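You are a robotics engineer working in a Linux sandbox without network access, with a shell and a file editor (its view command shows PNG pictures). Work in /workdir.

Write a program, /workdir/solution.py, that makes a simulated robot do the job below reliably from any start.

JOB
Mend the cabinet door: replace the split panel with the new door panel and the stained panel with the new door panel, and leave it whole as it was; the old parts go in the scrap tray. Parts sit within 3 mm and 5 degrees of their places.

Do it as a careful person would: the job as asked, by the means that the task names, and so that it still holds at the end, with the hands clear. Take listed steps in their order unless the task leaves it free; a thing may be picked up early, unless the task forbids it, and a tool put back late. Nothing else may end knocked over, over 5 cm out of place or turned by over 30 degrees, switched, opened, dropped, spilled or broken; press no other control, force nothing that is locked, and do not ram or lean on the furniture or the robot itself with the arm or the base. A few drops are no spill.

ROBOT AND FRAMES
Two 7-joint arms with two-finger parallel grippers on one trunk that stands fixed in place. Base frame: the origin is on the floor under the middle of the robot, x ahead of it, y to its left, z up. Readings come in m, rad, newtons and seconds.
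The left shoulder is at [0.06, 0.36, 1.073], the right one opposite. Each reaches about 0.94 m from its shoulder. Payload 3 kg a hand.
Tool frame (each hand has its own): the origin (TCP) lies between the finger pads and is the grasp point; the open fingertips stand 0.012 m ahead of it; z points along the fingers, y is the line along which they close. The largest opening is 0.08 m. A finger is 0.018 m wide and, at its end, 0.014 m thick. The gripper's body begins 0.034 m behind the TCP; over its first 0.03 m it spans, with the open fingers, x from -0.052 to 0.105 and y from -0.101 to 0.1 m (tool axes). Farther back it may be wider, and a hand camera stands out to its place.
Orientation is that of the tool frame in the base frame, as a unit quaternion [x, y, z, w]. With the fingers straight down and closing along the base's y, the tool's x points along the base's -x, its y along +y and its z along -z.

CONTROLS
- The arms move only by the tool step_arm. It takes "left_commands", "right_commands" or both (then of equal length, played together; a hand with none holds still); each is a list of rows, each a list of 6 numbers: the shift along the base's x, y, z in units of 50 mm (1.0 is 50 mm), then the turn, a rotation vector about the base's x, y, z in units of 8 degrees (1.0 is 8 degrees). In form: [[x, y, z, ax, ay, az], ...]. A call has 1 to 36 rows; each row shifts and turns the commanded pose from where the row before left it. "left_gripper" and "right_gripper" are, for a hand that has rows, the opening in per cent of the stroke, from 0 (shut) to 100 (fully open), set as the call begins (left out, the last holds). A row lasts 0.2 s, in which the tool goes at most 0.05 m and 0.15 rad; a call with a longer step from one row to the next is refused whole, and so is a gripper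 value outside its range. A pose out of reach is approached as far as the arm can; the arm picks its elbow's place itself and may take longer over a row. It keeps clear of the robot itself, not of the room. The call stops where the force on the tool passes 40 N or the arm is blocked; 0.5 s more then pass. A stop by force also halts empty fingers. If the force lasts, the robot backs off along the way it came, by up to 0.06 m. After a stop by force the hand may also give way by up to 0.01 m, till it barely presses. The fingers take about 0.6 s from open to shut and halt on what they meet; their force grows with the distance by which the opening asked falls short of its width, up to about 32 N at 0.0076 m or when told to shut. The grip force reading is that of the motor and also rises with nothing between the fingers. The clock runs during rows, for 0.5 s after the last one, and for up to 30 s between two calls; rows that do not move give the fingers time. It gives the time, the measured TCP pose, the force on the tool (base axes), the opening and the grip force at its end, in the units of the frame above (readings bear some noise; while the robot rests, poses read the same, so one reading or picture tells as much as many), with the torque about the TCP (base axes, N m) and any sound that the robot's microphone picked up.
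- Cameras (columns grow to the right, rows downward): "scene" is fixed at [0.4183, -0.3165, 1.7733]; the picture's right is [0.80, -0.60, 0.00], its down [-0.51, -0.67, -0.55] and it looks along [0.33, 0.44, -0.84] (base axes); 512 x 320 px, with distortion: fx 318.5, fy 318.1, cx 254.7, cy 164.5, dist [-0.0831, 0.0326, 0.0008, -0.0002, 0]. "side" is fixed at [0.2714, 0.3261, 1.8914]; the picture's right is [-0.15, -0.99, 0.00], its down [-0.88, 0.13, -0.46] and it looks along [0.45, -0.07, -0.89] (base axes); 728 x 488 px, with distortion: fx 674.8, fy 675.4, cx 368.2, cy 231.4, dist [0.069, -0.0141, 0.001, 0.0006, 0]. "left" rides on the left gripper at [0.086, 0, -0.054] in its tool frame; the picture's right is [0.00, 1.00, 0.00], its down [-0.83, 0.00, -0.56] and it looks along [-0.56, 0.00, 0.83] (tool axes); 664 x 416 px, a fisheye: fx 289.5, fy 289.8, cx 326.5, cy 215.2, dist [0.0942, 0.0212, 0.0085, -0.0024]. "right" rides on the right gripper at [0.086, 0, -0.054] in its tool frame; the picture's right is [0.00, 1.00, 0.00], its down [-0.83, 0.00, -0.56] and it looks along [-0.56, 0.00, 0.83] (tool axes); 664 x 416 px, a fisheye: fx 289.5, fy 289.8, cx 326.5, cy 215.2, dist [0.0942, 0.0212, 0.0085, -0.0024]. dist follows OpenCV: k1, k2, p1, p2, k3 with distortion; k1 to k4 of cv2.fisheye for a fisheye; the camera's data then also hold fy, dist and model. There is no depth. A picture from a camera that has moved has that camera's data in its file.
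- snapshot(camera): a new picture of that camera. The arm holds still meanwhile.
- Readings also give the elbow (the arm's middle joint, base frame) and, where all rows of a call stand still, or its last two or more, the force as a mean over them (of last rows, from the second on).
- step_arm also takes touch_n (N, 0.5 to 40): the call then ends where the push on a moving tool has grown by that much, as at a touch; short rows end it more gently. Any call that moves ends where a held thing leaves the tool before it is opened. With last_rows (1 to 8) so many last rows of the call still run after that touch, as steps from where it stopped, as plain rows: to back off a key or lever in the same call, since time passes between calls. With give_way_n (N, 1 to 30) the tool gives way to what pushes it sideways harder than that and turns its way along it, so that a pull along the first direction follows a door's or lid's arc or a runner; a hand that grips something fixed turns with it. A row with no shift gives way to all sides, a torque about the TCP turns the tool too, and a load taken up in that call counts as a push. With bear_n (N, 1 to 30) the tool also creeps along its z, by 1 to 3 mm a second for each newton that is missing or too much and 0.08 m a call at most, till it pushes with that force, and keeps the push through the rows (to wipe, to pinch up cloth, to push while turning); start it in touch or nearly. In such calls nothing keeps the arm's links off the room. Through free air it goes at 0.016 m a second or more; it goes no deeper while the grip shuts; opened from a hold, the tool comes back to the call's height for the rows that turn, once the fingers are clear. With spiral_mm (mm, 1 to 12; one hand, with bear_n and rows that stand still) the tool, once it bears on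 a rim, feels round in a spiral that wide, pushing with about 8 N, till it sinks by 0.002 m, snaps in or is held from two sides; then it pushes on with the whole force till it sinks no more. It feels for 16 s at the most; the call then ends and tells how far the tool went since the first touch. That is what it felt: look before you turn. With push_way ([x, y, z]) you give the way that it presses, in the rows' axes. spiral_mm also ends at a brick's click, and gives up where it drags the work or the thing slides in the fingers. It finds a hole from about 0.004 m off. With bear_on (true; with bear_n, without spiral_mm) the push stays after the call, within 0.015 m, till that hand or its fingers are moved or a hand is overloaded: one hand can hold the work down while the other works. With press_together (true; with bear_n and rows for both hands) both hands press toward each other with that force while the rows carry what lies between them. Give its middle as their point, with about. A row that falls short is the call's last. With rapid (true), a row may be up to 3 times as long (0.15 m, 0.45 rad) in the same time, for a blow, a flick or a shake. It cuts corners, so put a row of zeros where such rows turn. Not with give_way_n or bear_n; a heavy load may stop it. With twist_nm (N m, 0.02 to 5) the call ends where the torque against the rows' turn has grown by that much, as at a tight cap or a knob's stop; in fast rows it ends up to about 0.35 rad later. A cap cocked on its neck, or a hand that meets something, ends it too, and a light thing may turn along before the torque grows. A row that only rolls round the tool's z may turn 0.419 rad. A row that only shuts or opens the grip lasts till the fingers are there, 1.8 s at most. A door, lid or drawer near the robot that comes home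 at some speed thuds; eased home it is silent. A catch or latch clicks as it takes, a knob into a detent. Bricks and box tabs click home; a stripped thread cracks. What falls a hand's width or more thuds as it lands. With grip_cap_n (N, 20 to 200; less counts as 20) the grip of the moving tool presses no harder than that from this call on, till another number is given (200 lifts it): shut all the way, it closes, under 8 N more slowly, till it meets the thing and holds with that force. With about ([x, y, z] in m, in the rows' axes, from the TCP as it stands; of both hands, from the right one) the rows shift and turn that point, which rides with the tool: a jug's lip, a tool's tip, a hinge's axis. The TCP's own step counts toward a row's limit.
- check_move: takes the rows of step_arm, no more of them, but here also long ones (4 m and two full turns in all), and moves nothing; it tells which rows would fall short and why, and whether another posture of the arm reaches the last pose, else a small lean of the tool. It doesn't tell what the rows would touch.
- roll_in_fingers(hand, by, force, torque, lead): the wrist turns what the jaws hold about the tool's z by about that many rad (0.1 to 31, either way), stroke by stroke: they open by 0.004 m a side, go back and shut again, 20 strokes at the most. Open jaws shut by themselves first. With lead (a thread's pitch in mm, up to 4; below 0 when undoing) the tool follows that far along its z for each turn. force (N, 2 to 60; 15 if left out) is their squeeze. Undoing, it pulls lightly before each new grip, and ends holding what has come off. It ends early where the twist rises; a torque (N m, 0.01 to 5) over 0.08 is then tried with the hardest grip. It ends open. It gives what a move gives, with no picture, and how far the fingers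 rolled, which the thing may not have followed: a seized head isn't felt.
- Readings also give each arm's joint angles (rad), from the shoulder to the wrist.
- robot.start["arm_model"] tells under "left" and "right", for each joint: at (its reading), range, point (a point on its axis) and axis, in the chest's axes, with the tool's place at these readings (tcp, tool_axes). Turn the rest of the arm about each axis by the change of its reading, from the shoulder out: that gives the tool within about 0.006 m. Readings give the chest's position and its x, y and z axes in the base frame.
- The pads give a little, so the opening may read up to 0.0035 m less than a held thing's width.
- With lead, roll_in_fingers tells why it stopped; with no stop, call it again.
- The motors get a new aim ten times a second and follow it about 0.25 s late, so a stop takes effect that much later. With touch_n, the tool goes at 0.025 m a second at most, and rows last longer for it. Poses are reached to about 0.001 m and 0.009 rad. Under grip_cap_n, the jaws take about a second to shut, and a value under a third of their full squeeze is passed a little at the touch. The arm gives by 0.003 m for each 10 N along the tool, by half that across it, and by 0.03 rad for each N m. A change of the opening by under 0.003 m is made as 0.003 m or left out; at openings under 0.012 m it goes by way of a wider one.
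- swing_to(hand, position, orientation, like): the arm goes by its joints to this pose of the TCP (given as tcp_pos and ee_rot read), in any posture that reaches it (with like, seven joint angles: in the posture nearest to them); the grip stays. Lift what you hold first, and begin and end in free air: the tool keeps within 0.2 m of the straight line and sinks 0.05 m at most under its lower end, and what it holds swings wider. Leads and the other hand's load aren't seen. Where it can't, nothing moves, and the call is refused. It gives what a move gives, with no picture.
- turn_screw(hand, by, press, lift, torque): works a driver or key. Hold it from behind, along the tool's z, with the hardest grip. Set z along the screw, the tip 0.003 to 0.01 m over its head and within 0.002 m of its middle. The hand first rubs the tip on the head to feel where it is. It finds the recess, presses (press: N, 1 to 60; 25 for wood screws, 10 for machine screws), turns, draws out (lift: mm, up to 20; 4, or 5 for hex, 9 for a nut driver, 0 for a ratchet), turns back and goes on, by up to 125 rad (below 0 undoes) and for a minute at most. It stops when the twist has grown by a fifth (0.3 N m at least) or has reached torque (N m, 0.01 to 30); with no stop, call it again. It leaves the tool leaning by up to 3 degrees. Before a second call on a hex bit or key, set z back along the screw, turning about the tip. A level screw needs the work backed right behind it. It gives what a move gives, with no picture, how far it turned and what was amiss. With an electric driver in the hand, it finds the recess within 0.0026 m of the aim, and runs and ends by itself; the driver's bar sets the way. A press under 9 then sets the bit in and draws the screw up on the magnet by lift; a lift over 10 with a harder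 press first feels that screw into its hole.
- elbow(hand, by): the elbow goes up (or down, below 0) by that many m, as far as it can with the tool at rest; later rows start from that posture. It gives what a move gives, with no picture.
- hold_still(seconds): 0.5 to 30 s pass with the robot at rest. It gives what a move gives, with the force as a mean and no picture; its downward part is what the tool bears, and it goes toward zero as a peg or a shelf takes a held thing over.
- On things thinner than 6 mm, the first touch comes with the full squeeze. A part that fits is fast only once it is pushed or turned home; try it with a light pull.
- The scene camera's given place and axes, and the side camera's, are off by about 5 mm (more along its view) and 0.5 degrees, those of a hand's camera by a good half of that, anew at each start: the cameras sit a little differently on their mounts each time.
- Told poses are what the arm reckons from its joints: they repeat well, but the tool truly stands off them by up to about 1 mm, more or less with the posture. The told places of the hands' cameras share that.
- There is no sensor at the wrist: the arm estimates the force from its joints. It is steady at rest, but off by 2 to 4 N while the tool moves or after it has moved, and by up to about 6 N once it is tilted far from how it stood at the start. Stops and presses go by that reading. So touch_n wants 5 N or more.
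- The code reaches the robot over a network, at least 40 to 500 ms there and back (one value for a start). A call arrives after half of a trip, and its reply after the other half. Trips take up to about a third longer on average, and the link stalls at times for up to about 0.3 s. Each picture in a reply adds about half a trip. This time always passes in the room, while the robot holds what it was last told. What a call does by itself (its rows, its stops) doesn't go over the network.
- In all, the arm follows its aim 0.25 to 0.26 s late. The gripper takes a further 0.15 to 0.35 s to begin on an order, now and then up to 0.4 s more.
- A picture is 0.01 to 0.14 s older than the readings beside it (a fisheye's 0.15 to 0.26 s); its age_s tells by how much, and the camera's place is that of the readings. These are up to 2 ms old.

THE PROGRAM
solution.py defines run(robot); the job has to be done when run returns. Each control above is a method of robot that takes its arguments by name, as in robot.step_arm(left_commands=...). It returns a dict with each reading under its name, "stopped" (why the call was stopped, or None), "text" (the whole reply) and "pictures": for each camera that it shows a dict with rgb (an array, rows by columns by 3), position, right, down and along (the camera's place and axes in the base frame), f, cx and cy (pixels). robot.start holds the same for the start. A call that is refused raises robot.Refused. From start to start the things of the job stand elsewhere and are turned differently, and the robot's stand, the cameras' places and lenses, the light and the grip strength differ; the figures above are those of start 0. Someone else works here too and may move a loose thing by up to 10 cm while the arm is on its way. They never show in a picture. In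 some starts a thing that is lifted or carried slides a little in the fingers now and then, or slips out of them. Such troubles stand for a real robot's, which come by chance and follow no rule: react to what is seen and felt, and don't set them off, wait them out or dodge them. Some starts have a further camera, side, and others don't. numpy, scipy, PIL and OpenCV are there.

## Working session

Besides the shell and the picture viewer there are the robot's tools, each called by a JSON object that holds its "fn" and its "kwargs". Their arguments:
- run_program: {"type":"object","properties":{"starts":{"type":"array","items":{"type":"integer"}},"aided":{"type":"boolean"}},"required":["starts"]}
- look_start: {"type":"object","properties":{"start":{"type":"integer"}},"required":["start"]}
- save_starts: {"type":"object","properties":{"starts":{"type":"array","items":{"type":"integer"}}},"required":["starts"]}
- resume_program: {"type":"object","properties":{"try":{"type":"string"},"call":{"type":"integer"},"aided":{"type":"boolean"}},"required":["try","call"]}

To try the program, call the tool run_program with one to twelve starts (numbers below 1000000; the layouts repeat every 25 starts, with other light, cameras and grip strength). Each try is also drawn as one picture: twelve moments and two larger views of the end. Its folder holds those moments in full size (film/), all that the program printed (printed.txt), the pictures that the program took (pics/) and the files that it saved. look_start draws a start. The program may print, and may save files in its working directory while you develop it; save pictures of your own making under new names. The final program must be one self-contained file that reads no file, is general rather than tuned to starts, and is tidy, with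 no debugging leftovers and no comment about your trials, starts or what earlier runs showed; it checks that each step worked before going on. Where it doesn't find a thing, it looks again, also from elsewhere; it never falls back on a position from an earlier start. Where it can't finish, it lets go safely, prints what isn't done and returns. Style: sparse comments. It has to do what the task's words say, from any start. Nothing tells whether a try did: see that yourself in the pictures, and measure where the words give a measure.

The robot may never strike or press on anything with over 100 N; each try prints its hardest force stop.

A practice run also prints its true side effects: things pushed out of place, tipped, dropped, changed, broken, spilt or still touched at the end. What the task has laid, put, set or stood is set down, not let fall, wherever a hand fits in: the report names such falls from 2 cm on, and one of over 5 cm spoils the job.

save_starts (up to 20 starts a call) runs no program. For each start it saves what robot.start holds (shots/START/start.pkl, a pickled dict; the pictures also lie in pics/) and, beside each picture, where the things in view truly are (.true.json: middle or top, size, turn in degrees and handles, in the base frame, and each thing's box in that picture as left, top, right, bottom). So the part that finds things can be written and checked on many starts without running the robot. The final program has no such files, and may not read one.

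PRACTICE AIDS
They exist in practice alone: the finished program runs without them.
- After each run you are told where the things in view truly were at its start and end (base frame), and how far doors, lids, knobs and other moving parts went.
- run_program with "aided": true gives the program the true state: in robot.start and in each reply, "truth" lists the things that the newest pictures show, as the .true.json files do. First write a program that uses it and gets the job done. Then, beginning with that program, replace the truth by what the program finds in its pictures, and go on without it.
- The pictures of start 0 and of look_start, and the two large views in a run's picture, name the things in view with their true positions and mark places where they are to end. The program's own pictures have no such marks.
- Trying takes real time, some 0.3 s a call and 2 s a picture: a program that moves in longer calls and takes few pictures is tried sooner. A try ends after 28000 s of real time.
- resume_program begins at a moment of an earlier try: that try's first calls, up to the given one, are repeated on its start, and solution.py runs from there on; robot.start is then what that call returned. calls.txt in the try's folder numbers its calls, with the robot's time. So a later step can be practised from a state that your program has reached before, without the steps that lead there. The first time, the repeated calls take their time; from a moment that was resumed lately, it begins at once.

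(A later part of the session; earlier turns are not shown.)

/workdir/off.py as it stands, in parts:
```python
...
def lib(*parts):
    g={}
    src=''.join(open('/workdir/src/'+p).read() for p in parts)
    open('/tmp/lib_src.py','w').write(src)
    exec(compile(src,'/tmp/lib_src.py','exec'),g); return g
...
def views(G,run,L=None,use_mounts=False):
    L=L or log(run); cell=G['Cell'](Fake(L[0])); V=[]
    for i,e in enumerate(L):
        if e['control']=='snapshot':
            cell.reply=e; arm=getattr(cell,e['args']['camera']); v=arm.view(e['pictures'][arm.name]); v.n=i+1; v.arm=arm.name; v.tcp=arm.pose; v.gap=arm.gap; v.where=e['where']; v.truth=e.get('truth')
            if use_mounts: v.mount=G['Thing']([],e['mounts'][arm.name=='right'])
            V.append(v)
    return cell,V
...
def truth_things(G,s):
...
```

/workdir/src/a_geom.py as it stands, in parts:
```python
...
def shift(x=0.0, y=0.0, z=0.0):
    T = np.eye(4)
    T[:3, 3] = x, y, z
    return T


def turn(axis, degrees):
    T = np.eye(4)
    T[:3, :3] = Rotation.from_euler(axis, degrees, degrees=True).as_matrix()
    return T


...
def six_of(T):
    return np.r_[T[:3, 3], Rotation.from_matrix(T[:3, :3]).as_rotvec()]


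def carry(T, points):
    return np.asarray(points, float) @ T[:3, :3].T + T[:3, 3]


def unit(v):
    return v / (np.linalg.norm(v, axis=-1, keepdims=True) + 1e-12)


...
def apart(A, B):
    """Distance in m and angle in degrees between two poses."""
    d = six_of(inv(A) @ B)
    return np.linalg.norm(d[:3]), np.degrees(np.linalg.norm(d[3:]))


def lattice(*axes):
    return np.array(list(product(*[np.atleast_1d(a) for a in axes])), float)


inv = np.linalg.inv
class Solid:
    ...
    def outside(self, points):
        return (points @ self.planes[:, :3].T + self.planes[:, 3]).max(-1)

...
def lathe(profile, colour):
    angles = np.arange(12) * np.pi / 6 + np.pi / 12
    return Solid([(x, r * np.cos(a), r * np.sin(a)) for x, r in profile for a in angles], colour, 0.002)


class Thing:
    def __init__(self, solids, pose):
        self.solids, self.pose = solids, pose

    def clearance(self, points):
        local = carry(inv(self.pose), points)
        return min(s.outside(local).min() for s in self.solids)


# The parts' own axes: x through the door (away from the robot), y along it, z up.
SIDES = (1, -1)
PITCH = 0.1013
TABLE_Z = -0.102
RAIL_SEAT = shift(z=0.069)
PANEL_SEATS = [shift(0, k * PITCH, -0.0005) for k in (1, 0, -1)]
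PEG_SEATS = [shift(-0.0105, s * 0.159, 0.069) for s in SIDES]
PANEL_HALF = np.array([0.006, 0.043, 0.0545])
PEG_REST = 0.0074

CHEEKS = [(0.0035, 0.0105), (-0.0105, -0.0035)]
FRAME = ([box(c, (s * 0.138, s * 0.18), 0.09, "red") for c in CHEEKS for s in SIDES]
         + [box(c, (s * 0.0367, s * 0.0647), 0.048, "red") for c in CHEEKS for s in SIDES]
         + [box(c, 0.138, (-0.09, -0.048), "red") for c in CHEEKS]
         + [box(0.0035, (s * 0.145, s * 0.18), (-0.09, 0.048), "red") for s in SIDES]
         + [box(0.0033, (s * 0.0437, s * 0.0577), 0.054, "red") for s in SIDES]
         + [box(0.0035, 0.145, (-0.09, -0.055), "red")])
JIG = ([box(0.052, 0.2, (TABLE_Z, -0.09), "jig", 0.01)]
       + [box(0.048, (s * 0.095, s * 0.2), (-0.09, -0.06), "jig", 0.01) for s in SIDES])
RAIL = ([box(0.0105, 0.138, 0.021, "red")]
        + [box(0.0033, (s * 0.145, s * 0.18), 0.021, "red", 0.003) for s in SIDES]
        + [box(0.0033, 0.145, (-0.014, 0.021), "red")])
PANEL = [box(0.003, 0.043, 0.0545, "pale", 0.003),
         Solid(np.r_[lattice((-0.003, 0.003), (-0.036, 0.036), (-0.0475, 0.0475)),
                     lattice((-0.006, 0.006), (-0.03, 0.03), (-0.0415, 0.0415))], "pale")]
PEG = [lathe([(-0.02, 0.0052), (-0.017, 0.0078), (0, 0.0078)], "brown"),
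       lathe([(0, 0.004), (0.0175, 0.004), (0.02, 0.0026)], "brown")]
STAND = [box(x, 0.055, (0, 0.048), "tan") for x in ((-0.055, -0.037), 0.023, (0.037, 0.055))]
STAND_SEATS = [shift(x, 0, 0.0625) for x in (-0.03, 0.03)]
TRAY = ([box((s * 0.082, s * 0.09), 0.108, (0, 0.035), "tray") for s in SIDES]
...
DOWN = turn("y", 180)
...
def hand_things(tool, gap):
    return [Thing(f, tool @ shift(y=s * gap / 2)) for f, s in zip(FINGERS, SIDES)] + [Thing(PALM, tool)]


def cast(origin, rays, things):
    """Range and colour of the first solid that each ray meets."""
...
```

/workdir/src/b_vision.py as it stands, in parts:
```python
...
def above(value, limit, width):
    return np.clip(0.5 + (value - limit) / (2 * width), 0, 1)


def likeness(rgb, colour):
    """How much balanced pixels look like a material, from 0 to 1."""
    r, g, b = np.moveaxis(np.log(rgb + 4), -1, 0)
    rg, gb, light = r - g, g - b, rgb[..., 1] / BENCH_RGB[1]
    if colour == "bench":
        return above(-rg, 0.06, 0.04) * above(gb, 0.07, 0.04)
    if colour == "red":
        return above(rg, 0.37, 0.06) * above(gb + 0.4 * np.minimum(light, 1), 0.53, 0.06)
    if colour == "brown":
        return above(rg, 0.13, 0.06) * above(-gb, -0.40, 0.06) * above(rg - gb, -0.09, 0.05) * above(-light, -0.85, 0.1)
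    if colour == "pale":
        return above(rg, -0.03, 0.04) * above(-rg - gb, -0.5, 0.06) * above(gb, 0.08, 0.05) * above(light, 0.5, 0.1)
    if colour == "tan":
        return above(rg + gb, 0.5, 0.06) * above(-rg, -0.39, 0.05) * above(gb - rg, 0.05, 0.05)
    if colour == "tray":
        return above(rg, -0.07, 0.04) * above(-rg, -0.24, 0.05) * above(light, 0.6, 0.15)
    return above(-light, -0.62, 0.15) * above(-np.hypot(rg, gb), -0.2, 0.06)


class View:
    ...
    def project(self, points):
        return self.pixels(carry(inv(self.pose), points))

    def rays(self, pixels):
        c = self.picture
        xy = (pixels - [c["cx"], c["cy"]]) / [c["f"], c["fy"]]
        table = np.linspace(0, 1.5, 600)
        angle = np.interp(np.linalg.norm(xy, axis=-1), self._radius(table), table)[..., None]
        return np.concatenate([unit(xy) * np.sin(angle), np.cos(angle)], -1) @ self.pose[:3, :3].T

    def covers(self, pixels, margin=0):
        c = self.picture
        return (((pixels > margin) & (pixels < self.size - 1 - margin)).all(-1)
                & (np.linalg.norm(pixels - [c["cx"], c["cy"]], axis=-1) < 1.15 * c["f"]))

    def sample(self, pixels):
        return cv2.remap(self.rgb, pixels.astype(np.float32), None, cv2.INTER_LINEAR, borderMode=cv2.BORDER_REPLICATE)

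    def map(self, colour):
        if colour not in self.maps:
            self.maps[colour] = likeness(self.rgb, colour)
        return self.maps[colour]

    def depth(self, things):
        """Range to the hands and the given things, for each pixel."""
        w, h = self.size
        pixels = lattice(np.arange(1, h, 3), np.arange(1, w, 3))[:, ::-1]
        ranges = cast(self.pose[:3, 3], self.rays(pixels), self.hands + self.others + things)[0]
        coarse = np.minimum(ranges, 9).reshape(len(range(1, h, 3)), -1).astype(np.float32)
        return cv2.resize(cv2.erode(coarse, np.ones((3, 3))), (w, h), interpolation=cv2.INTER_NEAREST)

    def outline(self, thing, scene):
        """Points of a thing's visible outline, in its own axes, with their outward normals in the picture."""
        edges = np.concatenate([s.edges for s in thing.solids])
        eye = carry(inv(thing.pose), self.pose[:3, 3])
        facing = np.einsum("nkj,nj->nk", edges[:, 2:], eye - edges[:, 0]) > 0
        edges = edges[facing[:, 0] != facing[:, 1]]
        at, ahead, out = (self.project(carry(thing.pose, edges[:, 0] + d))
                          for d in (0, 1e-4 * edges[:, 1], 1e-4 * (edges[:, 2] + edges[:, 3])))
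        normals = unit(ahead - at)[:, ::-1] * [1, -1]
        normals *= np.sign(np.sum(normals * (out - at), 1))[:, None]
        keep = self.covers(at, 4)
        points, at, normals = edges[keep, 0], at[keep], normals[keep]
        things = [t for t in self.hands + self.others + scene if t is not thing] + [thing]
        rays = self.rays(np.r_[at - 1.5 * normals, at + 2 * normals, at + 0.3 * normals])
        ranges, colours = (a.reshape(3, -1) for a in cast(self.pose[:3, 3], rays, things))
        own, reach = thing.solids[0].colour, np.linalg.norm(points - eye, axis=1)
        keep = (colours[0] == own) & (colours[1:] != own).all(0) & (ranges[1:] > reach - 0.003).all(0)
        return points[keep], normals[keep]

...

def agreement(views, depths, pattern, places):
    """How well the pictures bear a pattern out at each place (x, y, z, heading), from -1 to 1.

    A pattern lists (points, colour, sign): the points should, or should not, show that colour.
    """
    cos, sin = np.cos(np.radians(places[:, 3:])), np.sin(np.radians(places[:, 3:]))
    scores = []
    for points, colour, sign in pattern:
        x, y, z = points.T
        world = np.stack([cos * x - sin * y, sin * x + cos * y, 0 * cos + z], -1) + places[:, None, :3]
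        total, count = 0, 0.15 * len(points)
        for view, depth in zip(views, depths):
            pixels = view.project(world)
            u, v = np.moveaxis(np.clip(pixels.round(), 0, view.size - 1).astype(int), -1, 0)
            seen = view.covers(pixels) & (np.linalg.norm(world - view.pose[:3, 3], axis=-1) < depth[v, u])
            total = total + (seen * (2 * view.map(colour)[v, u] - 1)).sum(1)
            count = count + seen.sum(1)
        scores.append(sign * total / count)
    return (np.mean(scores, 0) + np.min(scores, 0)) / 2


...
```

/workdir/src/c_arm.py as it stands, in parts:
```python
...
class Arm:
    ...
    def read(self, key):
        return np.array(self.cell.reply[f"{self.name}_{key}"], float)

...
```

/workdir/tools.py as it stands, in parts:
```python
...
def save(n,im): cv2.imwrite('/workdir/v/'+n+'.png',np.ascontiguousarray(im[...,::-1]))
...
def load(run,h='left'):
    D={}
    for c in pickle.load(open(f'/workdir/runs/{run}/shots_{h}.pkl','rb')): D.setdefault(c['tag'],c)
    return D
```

View /workdir/v/a.png

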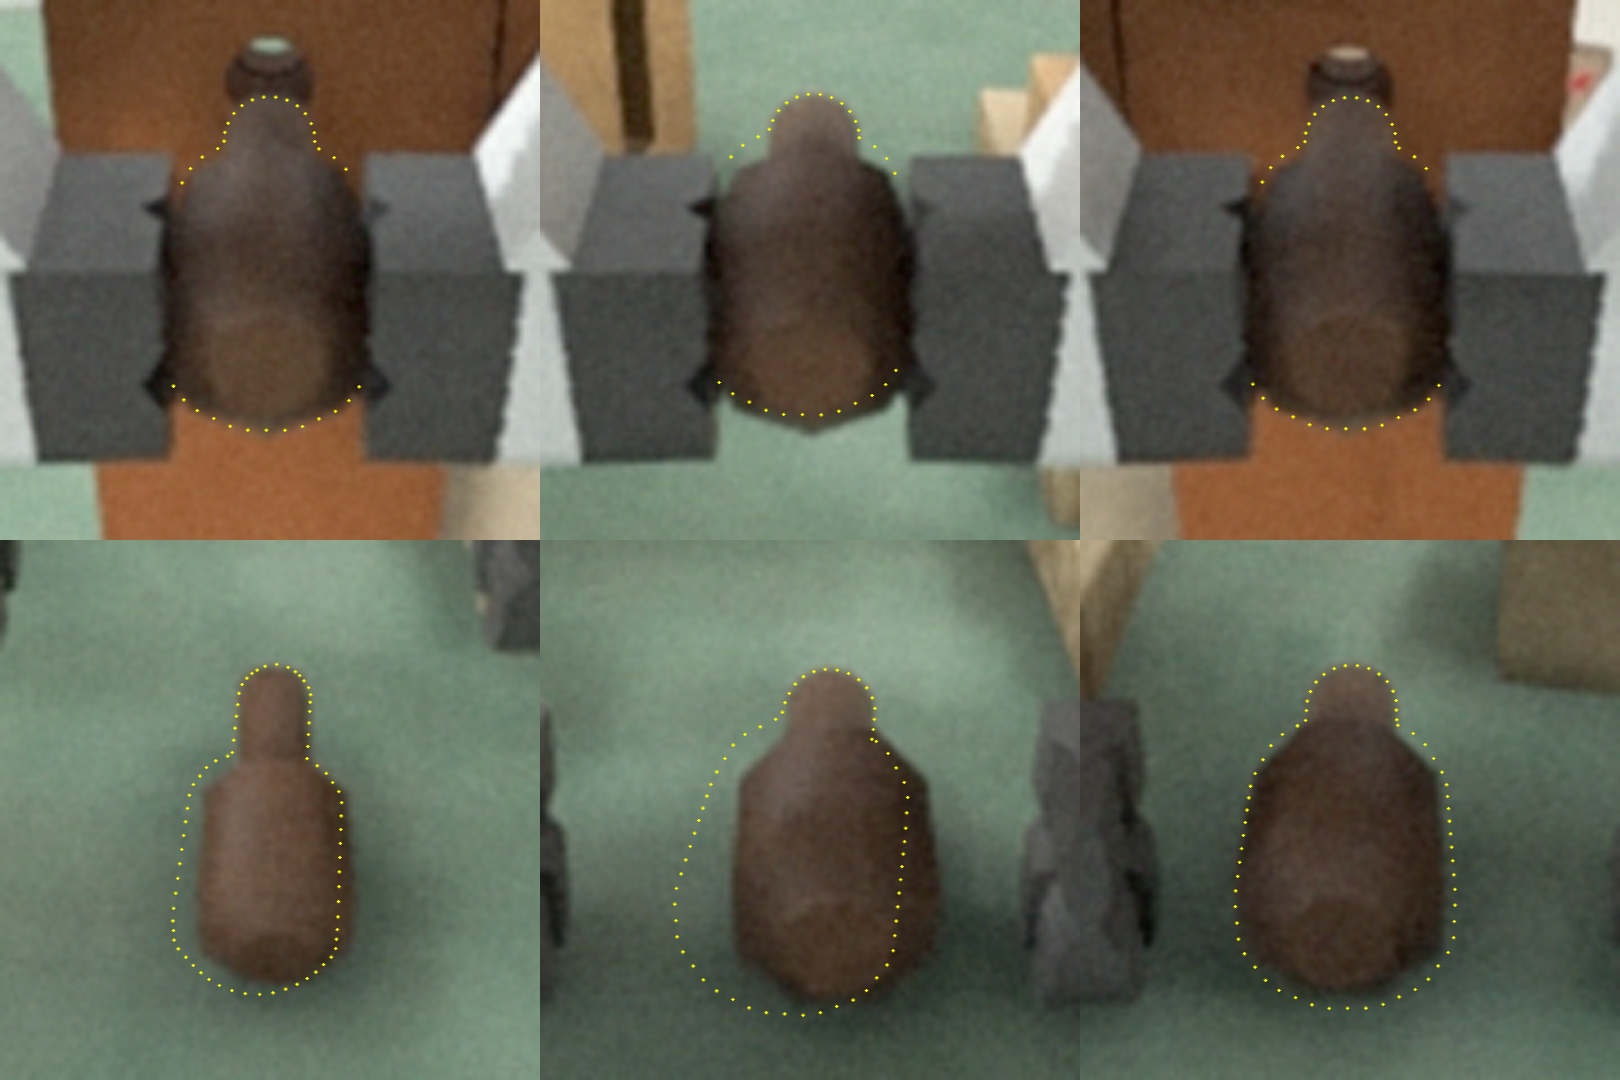

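```bash
cd /workdir
python3 - <<'E'
p='/workdir/src/a_geom.py'; s=open(p).read()
a=s.index('class Thing:'); b=s.index("# The parts' own axes")
s=s[:a]+'''class Thing:
    """Solids at a pose, which follows the base that they rest on."""

    def __init__(self, solids, local, base=None):
        self.solids, self.local, self.base = solids, local, base

    @property
    def pose(self):
        return self.local if self.base is None else self.base.pose @ self.local

    @pose.setter
    def pose(self, pose):
        self.local = pose if self.base is None else inv(self.base.pose) @ pose

    def rest_on(self, base):
        self.base, self.pose = base, self.pose

    def points(self):
        return carry(self.pose, np.concatenate([s.edges[:, 0] for s in self.solids]))

    def clearance(self, points):
        local = carry(inv(self.pose), points)
        return min(s.outside(local).min() for s in self.solids)


def room(movers, things):
    """The narrowest gap between two groups of things, up to 5 cm."""
    least = 0.05
    for a, b in product(movers, things):
        into_b = inv(b.pose) @ a.pose
        for s, t in product(a.solids, b.solids):
            if t.outside(carry(into_b, s.middle)) - s.radius < least and s.outside(carry(inv(into_b), t.middle)) - t.radius < least:
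                least = min(least, t.outside(carry(into_b, s.edges[:, 0])).min(),
                            s.outside(carry(inv(into_b), t.edges[:, 0])).min())
    return least


'''+s[b:]
s=s.replace('''PEG = [lathe([(-0.02, 0.0052), (-0.017, 0.0078), (0, 0.0078)], "brown"),
       lathe([(0, 0.004), (0.0175, 0.004), (0.02, 0.0026)], "brown")]''','''PEG = [lathe([(-0.0195, 0.0044), (-0.0155, 0.0077), (-0.0007, 0.0077), (0, 0.007)], "brown"),
       lathe([(0, 0.004), (0.0185, 0.004), (0.0205, 0.003)], "brown")]''')
open(p,'w').write(s)
E
cat > /tmp/t13.py <<'E'
import sys,time; sys.path.insert(0,'/workdir')
from off import *
np.set_printoptions(precision=3,suppress=True,linewidth=200)
G=lib('a_geom.py','b_vision.py','c_arm.py'); globals().update({k:v for k,v in G.items() if not k.startswith('__')})
S=np.array([0.06,0.36,1.073])
def wrist(T):
    q=carry(inv(T),S); W=carry(T,np.r_[0.088*unit(q[:2]),-0.207])
    return W,np.linalg.norm(W-S),np.degrees(np.arctan2(q[1],q[0]))
def check(T,gap,things):
    W,e,a=wrist(T)
    pts=W+np.outer([0,.05,.1,.15],unit(S-W))
    d=np.linalg.norm(things[0].points()[:,None]-pts,axis=-1).min()
    return e,a,room(hand_things(T,gap),things),d
for tilt,off in ((0,0.018),(12,0)):
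  print('tilt',tilt)
  for s in range(25):
    W=truth_things(G,s); Y=W['tray'].pose; things=[W['frame'],W['jig'],W['tray']]
    grip=shift(0,off,0.0365)@turn('x',tilt)@turn('z',-90)@DOWN
    out=''
    for dy in (0.047,0,-0.047):
      for lean in (25,33):
        foot=Y@shift(0.075,dy,0.006)
        T0=foot@turn('y',-lean)@shift(z=0.0545)@grip
        T1=shift(*carry(foot,[-0.103+0.04*np.cos(np.radians(lean))-0.003,off,0.028+0.04*np.sin(np.radians(lean))]))@T0; T1[:3,3]-=T0[:3,3]
        a=check(T0,0.012,things); b=check(T1,0.08,things)
        ok=a[0]<.705 and min(a[2],b[2])>0.004 and min(a[3],b[3])>.07
        out+=' | %s %.3f %2.0f %3.0f'%('OK' if ok else '--',a[0],1000*min(a[2],b[2]),1000*min(a[3],b[3]))
    print('%2d'%s,out)
E
python3 /tmp/t13.py
```

```text
tilt 0
 0  | OK 0.653  7 112 | -- 0.629  1 119 | OK 0.668  8 144 | -- 0.644  1 147 | OK 0.685  8 181 | -- 0.662  1 181
 1  | OK 0.664  8 124 | -- 0.640  1 127 | OK 0.676  8 160 | -- 0.652  1 160 | OK 0.690  8 199 | -- 0.666  1 197
 2  | -- 0.618 -7 112 | -- 0.594 -7 127 | OK 0.628  8 137 | -- 0.604  1 147 | OK 0.640  8 168 | -- 0.616  1 174
 3  | OK 0.651  8 105 | -- 0.627  1 110 | OK 0.654  8 140 | -- 0.629  1 142 | OK 0.659  8 177 | -- 0.635  1 177
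 4  | -- 0.661 -14 106 | -- 0.640 -14 118 | OK 0.691  8 125 | -- 0.671  1 132 | -- 0.723  8 154 | -- 0.704  1 159
 5  | -- 0.675 -3  96 | -- 0.655 -3 101 | -- 0.707  8 122 | -- 0.688  1 125 | -- 0.740  8 148 | -- 0.722  1 154
 6  | OK 0.605  8 174 | -- 0.589  1 191 | OK 0.642  8 188 | -- 0.626  1 203 | OK 0.680  8 210 | -- 0.664  1 223
 7  | OK 0.659  8 124 | -- 0.635  1 128 | OK 0.675  8 158 | -- 0.651  1 160 | OK 0.693  8 196 | -- 0.669  1 195
 8  | -- 0.656 -7 128 | -- 0.637 -4 142 | OK 0.690  8 145 | -- 0.672  1 156 | -- 0.726  8 173 | -- 0.708  1 181
 9  | OK 0.700  5  78 | -- 0.679 -4  80 | -- 0.729  8 103 | -- 0.708  1 104 | -- 0.760  8 132 | -- 0.740  1 136
10  | OK 0.661  8 132 | -- 0.639  1 142 | OK 0.686  8 159 | -- 0.664  1 166 | -- 0.713  8 192 | -- 0.692  1 196
11  | OK 0.647  8 128 | -- 0.623  1 133 | OK 0.655  8 163 | -- 0.631  1 166 | OK 0.666  8 201 | -- 0.641  1 201
12  | OK 0.642  4 127 | -- 0.622  1 139 | OK 0.673  8 149 | -- 0.654  1 158 | -- 0.706  8 180 | -- 0.687  1 186
13  | OK 0.602  8 177 | -- 0.581  1 191 | OK 0.629  8 199 | -- 0.608  1 210 | OK 0.657  8 229 | -- 0.637  1 237
14  | OK 0.611  8 148 | -- 0.588  1 161 | OK 0.630  8 173 | -- 0.607  1 182 | OK 0.652  8 204 | -- 0.629  1 210
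15  | OK 0.687  8 111 | -- 0.663  1 110 | -- 0.706  8 147 | -- 0.682  1 145 | -- 0.726  8 181 | -- 0.703  1 183
16  | OK 0.642  8 171 | -- 0.628  1 187 | OK 0.682  8 189 | -- 0.668  1 203 | -- 0.723  8 209 | -- 0.710  1 223
17  | -- 0.595 -10 136 | -- 0.573 -3 154 | OK 0.619  8 149 | -- 0.598  1 163 | OK 0.645  8 172 | -- 0.624  1 182
18  | OK 0.685  8  97 | -- 0.660  1  98 | OK 0.689  8 135 | -- 0.664  1 134 | OK 0.696  8 174 | -- 0.671  1 173
19  | OK 0.586  8 160 | -- 0.562  1 173 | OK 0.602  8 186 | -- 0.580  1 195 | OK 0.622  8 218 | -- 0.599  1 224
20  | OK 0.585  8 162 | -- 0.566  1 180 | OK 0.618  8 170 | -- 0.599  1 186 | OK 0.652  8 190 | -- 0.634  1 202
21  | -- 0.604 -5 143 | -- 0.582 -5 158 | OK 0.627  8 163 | -- 0.605  1 174 | OK 0.651  8 191 | -- 0.630  1 198
22  | -- 0.705  8  83 | -- 0.682  1  82 | -- 0.726  8 120 | -- 0.703  1 118 | -- 0.749  8 154 | -- 0.727  1 153
23  | -- 0.614 -13 136 | -- 0.591 -3 153 | OK 0.635  8 150 | -- 0.613  1 164 | OK 0.659  8 174 | -- 0.637  1 184
24  | OK 0.633  8 157 | -- 0.612  1 171 | OK 0.661  8 178 | -- 0.640  1 189 | OK 0.691  8 206 | -- 0.671  1 215
tilt 12
 0  | -- 0.671  2 152 | -- 0.646 -4 151 | -- 0.689  2 189 | -- 0.664 -4 187 | -- 0.710  2 225 | -- 0.685 -4 226
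 1  | -- 0.679  2 166 | -- 0.653 -4 163 | -- 0.693  2 204 | -- 0.668 -4 201 | -- 0.710  2 242 | -- 0.685 -4 241
 2  | -- 0.630  1 140 | -- 0.605 -4 147 | -- 0.643  2 173 | -- 0.618 -4 176 | -- 0.659  2 210 | -- 0.634 -4 210
 3  | -- 0.656  2 142 | -- 0.631 -4 141 | -- 0.662  2 180 | -- 0.636 -4 177 | -- 0.670  2 219 | -- 0.645 -4 215
 4  | -- 0.698  2 137 | -- 0.676 -4 144 | -- 0.730  2 167 | -- 0.710 -4 172 | -- 0.764  2 194 | -- 0.744 -4 201
 5  | -- 0.714  2 137 | -- 0.694 -4 139 | -- 0.748  2 162 | -- 0.728 -4 167 | -- 0.784  2 185 | -- 0.765 -4 193
 6  | -- 0.651  2 200 | -- 0.634 -4 215 | -- 0.689  2 225 | -- 0.673 -4 238 | -- 0.728  2 247 | -- 0.713 -4 260
 7  | -- 0.678  2 166 | -- 0.653 -4 164 | -- 0.696  2 204 | -- 0.672 -4 202 | -- 0.717  2 239 | -- 0.692 -4 240
 8  | -- 0.698  2 159 | -- 0.679 -4 169 | -- 0.734  2 185 | -- 0.716 -4 196 | -- 0.771  2 209 | -- 0.754 -4 220
 9  | -- 0.735  2 115 | -- 0.713 -4 117 | -- 0.767  2 145 | -- 0.745 -4 148 | -- 0.799  2 171 | -- 0.779 -4 177
10  | -- 0.691  2 170 | -- 0.668 -4 175 | -- 0.719  2 204 | -- 0.696 -4 208 | -- 0.749  2 234 | -- 0.726 -4 240
11  | -- 0.658  2 167 | -- 0.632 -4 166 | -- 0.668  2 206 | -- 0.643 -4 203 | -- 0.682  2 245 | -- 0.657 -4 242
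12  | -- 0.680  2 162 | -- 0.659 -4 170 | -- 0.713  2 192 | -- 0.693 -4 200 | -- 0.747  2 219 | -- 0.728 -4 227
13  | -- 0.634  2 209 | -- 0.612 -4 219 | -- 0.663  2 240 | -- 0.641 -4 248 | -- 0.694  2 271 | -- 0.673 -4 280
14  | -- 0.634  2 180 | -- 0.610 -4 187 | -- 0.656  2 214 | -- 0.632 -4 218 | -- 0.680  2 250 | -- 0.657 -4 253
15  | -- 0.709  2 154 | -- 0.684 -4 152 | -- 0.730  2 190 | -- 0.706 -4 191 | -- 0.754  2 223 | -- 0.729 -4 225
16  | -- 0.692  2 204 | -- 0.678 -4 218 | -- 0.733  2 223 | -- 0.720 -4 237 | -- 0.775  2 240 | -- 0.762 -4 254
17  | -- 0.624 -0 157 | -- 0.601 -4 169 | -- 0.651  2 183 | -- 0.628 -4 191 | -- 0.680  2 215 | -- 0.658 -4 221
18  | -- 0.691  2 137 | -- 0.666 -4 134 | -- 0.699  2 177 | -- 0.673 -4 174 | -- 0.709  2 218 | -- 0.683 -4 215
19  | -- 0.606  2 192 | -- 0.582 -4 199 | -- 0.626  2 226 | -- 0.602 -4 230 | -- 0.649  2 262 | -- 0.625 -4 265
20  | -- 0.625  2 181 | -- 0.605 -4 195 | -- 0.660  2 202 | -- 0.641 -4 215 | -- 0.696  2 230 | -- 0.677 -4 241
21  | -- 0.631  2 171 | -- 0.608 -4 180 | -- 0.656  2 201 | -- 0.633 -4 207 | -- 0.684  2 235 | -- 0.661 -4 240
22  | -- 0.731  2 129 | -- 0.706 -4 128 | -- 0.754  2 163 | -- 0.730 -4 162 | -- 0.780  2 194 | -- 0.756 -4 196
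23  | -- 0.640 -0 157 | -- 0.616 -4 169 | -- 0.664  2 184 | -- 0.640 -4 192 | -- 0.690  2 216 | -- 0.667 -4 221
24  | -- 0.667  2 188 | -- 0.645 -4 198 | -- 0.698  2 219 | -- 0.676 -4 227 | -- 0.730  2 248 | -- 0.709 -4 258
```

```bash
cd /workdir
python3 - <<'E'
p='/workdir/src/b_vision.py'; s=open(p).read()
a=s.index('    def depth(self'); b=s.index('    def outline(')
s=s[:a]+'''    def known(self, things):
        """Range and colour of the hands and the given things, for every third pixel."""
        w, h = self.size
        pixels = lattice(np.arange(1, h + 2, 3), np.arange(1, w + 2, 3))[:, ::-1]
        ranges, colours = cast(self.pose[:3, 3], self.rays(pixels), self.hands + self.others + things)
        shape = len(range(1, h + 2, 3)), -1
        return cv2.erode(np.minimum(ranges, 9).reshape(shape), np.ones((3, 3))), colours.reshape(shape)

'''+s[b:]
a=s.index('def agreement(')
s=s[:a]+'''def pattern_of(things, margin):
    """Points that should show each colour of the things, and a ring round them that should not."""
    solids = [(t, s) for t in things for s in t.solids]
    corners = np.concatenate([carry(t.pose, s.corners) for t, s in solids])
    dice = np.random.default_rng(0)
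    cloud = dice.uniform(corners.min(0) - 1.4 * margin, corners.max(0) + 1.4 * margin, (60000, 3))
    out = np.array([s.outside(carry(inv(t.pose), cloud)) for t, s in solids])
    colours = np.array([s.colour for _, s in solids])
    pattern = [(cloud[out[colours == c].min(0) < -0.001][:40], c, 1) for c in dict.fromkeys(colours)]
    return pattern, cloud[(abs(out.min(0) - margin) < 0.3 * margin)]


def agreement(views, knowns, pattern, places):
    """How well the pictures bear a pattern out at each place (x, y, z, heading), from -1 to 1.

    A pattern lists (points, colour, sign): the points should, or should not, show that colour.
    """
    cos, sin = np.cos(np.radians(places[:, 3:])), np.sin(np.radians(places[:, 3:]))
    scores = []
    for points, colour, sign in pattern:
        x, y, z = points.T
        world = np.stack([cos * x - sin * y, sin * x + cos * y, 0 * cos + z], -1) + places[:, None, :3]
        total, count = 0, 0.15 * len(points)
        for view, (ranges, colours) in zip(views, knowns):
            pixels = view.project(world)
            u, v = np.moveaxis(np.clip(pixels.round(), 0, view.size - 1).astype(int), -1, 0)
            seen = (view.covers(pixels) & (colours != colour)[v // 3, u // 3]
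                    & (np.linalg.norm(world - view.pose[:3, 3], axis=-1) < ranges[v // 3, u // 3]))
            total = total + (seen * (2 * view.map(colour)[v, u] - 1)).sum(1)
            count = count + seen.sum(1)
        scores.append(sign * total / count)
    return (np.mean(scores, 0) + np.min(scores, 0)) / 2


def search(views, scene, pattern, spots, headings, step, count=3):
    """The best few distinct poses for a pattern, as (score, pose), from spots that lie step apart."""
    knowns = [v.known(scene) for v in views]
    turning = np.ptp(headings) / max(len(headings) - 1, 1)
    steps = np.array([step, step, step * (np.ptp(spots[:, 2]) > 0), turning])
    points, colour, _ = pattern[0]
    core = points[np.argsort(np.linalg.norm(points[:, :2], axis=1))[:5]]
    spots = spots[agreement(views, knowns, [(core, colour, 1)], np.c_[spots, 0 * spots[:, 0]]) > -0.6]
    if not len(spots):
        return []
    places = np.c_[np.repeat(spots, len(headings), 0), np.tile(headings, len(spots))]
    scores = np.concatenate([agreement(views, knowns, pattern, part)
                             for part in np.array_split(places, len(places) // 2000 + 1)])
    around = np.unique(lattice(*[(-1, 0, 1)] * 4) * steps, axis=0)
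    found = []
    for _ in range(count + 3):
        place = places[scores.argmax()]
        scores[(abs(places - place) <= 1.5 * steps + 1e-6).all(1)] = -2
        for scale in (1, 0.6, 0.6, 0.3, 0.3, 0.15):
            trial = agreement(views, knowns, pattern, place + scale * around)
            place = place + scale * around[trial > trial.max() - 1e-3].mean(0)
        found.append((trial.max(), shift(*place[:3]) @ turn("z", place[3])))
    return sorted(found, key=lambda f: -f[0])[:count]


def grid(x, y, z):
    return lattice(*[np.linspace(*span) if isinstance(span, tuple) else span for span in (x, y, z)])


def ring(x, y, z, count=9):
    along = np.linspace(-1, 1, count)
    return np.r_[lattice((-x, x), along * y, z), lattice(along * x, (-y, y), z)]


DOOR_PATTERN = [
    (np.r_[grid(0, (-0.165, 0.165, 12), [-0.068, 0.069]), grid(0, [-0.159, -0.05, 0.05, 0.159], (-0.04, 0.04, 4))], "red", 1),
    (grid(0, np.add.outer([-PITCH, 0, PITCH], [-0.02, 0.02]).ravel(), (-0.025, 0.025, 3)), "red", -1),
    (np.r_[grid(0, [-0.2, 0.2], (-0.06, 0.08, 6)), grid(0.02, (-0.17, 0.17, 10), 0.108)], "red", -1)]
'''
# simpler: hand-written patterns only
a=s.index('def pattern_of('); b=s.index('def agreement(')
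s=s[:a]+s[b:]
s+='''TRAY_PATTERN = [(np.r_[grid((-0.06, 0.06, 3), (-0.075, 0.075, 3), 0.01), ring(0.082, 0.1, 0.028, 6)], "tray", 1),
                (ring(0.112, 0.13, 0.02), "tray", -1)]
STAND_PATTERN = [(grid([-0.047, -0.012, 0.012, 0.047], (-0.047, 0.047, 5), [0.01, 0.042]), "wood", 1),
                 (ring(0.075, 0.075, 0.01), "wood", -1)]
PEG_PATTERN = [(np.r_[grid((-0.015, -0.003, 3), (-0.004, 0.004, 3), 0), grid((0.004, 0.017, 5), 0, 0)], "brown", 1),
               (np.r_[grid((-0.016, 0.02, 6), [-0.013, 0.013], 0), grid((0.012, 0.02, 3), [-0.008, 0.008], 0),
                      grid([-0.029, 0.028], (-0.005, 0.005, 3), 0)], "brown", -1)]
RAIL_PATTERN = [(grid(0, (-0.172, 0.172, 21), [-0.01, 0.014]), "red", 1),
                (np.r_[grid([-0.04, 0.04], (-0.17, 0.17, 8), 0), grid((-0.004, 0.004, 3), [-0.205, -0.195, 0.195, 0.205], 0.015)], "red", -1)]


def marking(view, panel):
    """The share of a panel's face that is darker than the wood beside it."""
    face = grid(-0.006, (-0.026, 0.026, 53), (-0.034, 0.034, 69))
    light = view.sample(view.project(carry(panel.pose, face)).reshape(53, 69, 2)).sum(-1)
    return np.mean(light < 0.8 * np.percentile(light, 85, axis=0))
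'''
s=s.replace('''    if colour == "tray":''','''    if colour == "wood":
        return above(rg, -0.03, 0.04) * above(-rg, -0.39, 0.05) * above(gb, 0.08, 0.05) * above(light, 0.45, 0.1)
    if colour == "tray":''')
open(p,'w').write(s)
E
cat > /tmp/t14.py <<'E'
import sys,time; sys.path.insert(0,'/workdir')
from off import *
np.set_printoptions(precision=1,suppress=True,linewidth=200)
G=lib('a_geom.py','b_vision.py','c_arm.py'); globals().update({k:v for k,v in G.items() if not k.startswith('__')})
def mm(T): s=six_of(T); return np.r_[s[:3]*1000,np.degrees(s[5])]
def show(n,res,T,t): print('  ',n,'%.1fs'%(time.time()-t),*[('%.2f'%sc,mm(inv(T)@p)) for sc,p in res[:2]])
for s in (4,19,8,22,9,13,17,0):
    cell,V=views(G,'010_start%d'%s); W=truth_things(G,s); print(s,[round(marking(V[3],W['p%d'%i]),3) for i in range(3)])
    t=time.time(); show('door',search([V[1]],[],DOOR_PATTERN,G['grid']((0.55,0.91,25),(-0.1,0.65,51),(0.8,0.89,7)),np.arange(-30,31,10),0.015),W['frame'].pose,t)
    cell.left.mount.pose,cell.right.mount.pose,D=pickle.load(open('/tmp/m%d.pkl'%s,'rb'))
    sc=[t for k,t in W.items() if k[0] not in 'nst']
    spots=G['grid']((0.55,1.0,31),(-0.35,0.85,81),0.74)
    t=time.time(); show('tray',search([V[0],V[1]],sc,TRAY_PATTERN,spots,np.arange(-90,90,10),0.015),W['tray'].pose,t)
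    t=time.time(); show('stand',search([V[1],V[5]],sc+[W['tray']],STAND_PATTERN,spots,np.arange(-45,45,10),0.015),W['stand'].pose,t)
E
python3 /tmp/t14.py
```

```text
4 [np.float64(0.139), np.float64(0.418), np.float64(0.004)]
   door 0.3s ('0.85', array([ 11.2,  -2.9, -24.4,   0. ])) ('0.85', array([-1.2,  5.5, -2.4,  0.7]))
   tray 0.6s ('0.76', array([ 63.9, 347.2,   0. , -95. ])) ('0.75', array([ 32.9, 325.8,   0. ,  -9.5]))
   stand 0.3s ('0.74', array([ 308.5, -478.1,    0. ,   29. ])) ('0.74', array([ 311. , -482.7,    0. ,   29. ]))
19 [np.float64(0.081), np.float64(0.452), np.float64(0.0)]
   door 0.4s ('0.86', array([  5.,  -5., -21.,   0.])) ('0.85', array([-6.9,  9.2,  0.5, -0.1]))
   tray 0.6s ('0.91', array([ 2.9, -6.1,  0. ,  0.5])) ('0.74', array([ 14.8, 414.9,   0. , -78. ]))
   stand 0.3s ('0.78', array([ 153. , -609.4,    0. ,   19.5])) ('0.74', array([ 159.5, -616.7,    0. ,   13. ]))
8 [np.float64(0.103), np.float64(0.427), np.float64(0.0)]
   door 0.3s ('0.85', array([ 0.9, -7.2, -0.3, -0.5])) ('0.85', array([ -3.6, -12. ,   3.2,  -0.2]))
   tray 0.6s ('0.86', array([ 1.3, -5.4,  0. , -0. ])) ('0.76', array([105.7, 349.9,   0. , -99. ]))
   stand 0.3s ('0.75', array([  87.5, -604.7,    0. ,   36. ])) ('0.73', array([ 108.5, -659.3,    0. ,   34.3]))
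22 [np.float64(0.165), np.float64(0.498), np.float64(0.071)]
   door 0.3s ('0.86', array([ 0.5,  0. ,  3. , -1.5])) ('0.85', array([ -5.1, -13.5,   7.7,   0.5]))
   tray 0.5s ('0.77', array([-59.1, 382.4,   0. , -85. ])) ('0.76', array([-61.4, 446.9,   0. , -83.5]))
   stand 0.3s ('0.71', array([ 175.1, -629.3,    0. ,   20. ])) ('0.71', array([-5.6,  9.1,  0. ,  2. ]))
9 [np.float64(0.161), np.float64(0.48), np.float64(0.045)]
   door 0.4s ('0.86', array([ 2. ,  0.5, -7.5,  1. ])) ('0.85', array([-1.2,  8.4,  1.4,  0.2]))
   tray 0.6s ('0.76', array([ -3. , 375.8,   0. ,  -3.5])) ('0.74', array([ 16.4, 344.9,   0. , -98.4]))
   stand 0.3s ('0.73', array([-235.6, -602.1,    0. ,  -22.5])) ('0.72', array([-248.4, -640.7,    0. ,  -26.5]))
13 [np.float64(0.098), np.float64(0.414), np.float64(0.032)]
   door 0.4s ('0.85', array([ 1.1, -5.7, -2.5, -0.7])) ('0.85', array([ 2.6, -4.7, -3.7, -0.4]))
   tray 0.7s ('0.92', array([ 5.2, -3.2,  0. , -0.5])) ('0.70', array([ 81.7, 446.7,   0. , -86. ]))
   stand 0.3s ('0.80', array([ -68.8, -593.5,    0. ,   -1. ])) ('0.78', array([ -63.2, -605.7,    0. ,  -11. ]))
17 [np.float64(0.077), np.float64(0.435), np.float64(0.0)]
   door 0.4s ('0.85', array([-6.7,  7.7,  6.7,  0.8])) ('0.85', array([1.5, 0.6, 2. , 0.5]))
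   tray 0.7s ('0.85', array([ 2.9, -3.1,  0. , -2.5])) ('0.76', array([ 48.7, 386.2,   0. ,   5. ]))
   stand 0.3s ('0.73', array([ 302.8, -462.4,    0. ,   25. ])) ('0.71', array([ 301.2, -457.9,    0. ,   32. ]))
0 [np.float64(0.089), np.float64(0.453), np.float64(0.0)]
   door 0.3s ('0.85', array([ 6.3, -0.4, -1.2, -0.4])) ('0.85', array([ 6.4,  0.5, -0.3, -0.6]))
   tray 0.6s ('0.91', array([ 4. , -4.3,  0. ,  0.5])) ('0.77', array([-52.4, 385.5,   0. , -74. ]))
   stand 0.3s ('0.78', array([ 156.3, -613.7,    0. ,    0.8])) ('0.74', array([ 160.3, -618.7,    0. ,   17. ]))
```

```bash
cd /workdir && cat > /tmp/t15.py <<'E'
import sys,time; sys.path.insert(0,'/workdir')
from off import *
G=lib('a_geom.py','b_vision.py','c_arm.py'); globals().update({k:v for k,v in G.items() if not k.startswith('__')})
import tools
ims=[]; maps=[]
for s in (4,19,8,22,9,13,17,0):
    cell,V=views(G,'010_start%d'%s); W=truth_things(G,s)
    cell.left.mount.pose,cell.right.mount.pose,D=pickle.load(open('/tmp/m%d.pkl'%s,'rb'))
    row=[]
    for p in PANEL_SEATS:
        face=grid(-0.006,(0.036,-0.036,73),(0.045,-0.045,91))
        row.append(V[3].sample(V[3].project(carry(D@p,face)).reshape(73,91,2)).transpose(1,0,2))
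    ims.append(cv2.resize(np.clip(np.hstack(row),0,255).astype(np.uint8),None,fx=2,fy=2))
    if s in (22,17,9):
        v=V[1]
        maps+= [v.rgb.clip(0,255).astype(np.uint8)[::-1,::-1], (255*np.dstack([v.map('red'),v.map('bench'),v.map('tray')])).astype(np.uint8)[::-1,::-1],(255*np.dstack([v.map('tan'),v.map('brown'),v.map('pale')])).astype(np.uint8)[::-1,::-1]]
a=tools.grid(ims,4); b=cv2.resize(tools.grid(maps,3),None,fx=a.shape[1]/1992,fy=a.shape[1]/1992)
save('a',np.vstack([a,b[:,:a.shape[1]]]))
E
python3 /tmp/t15.py
```

```text
(no output)
```

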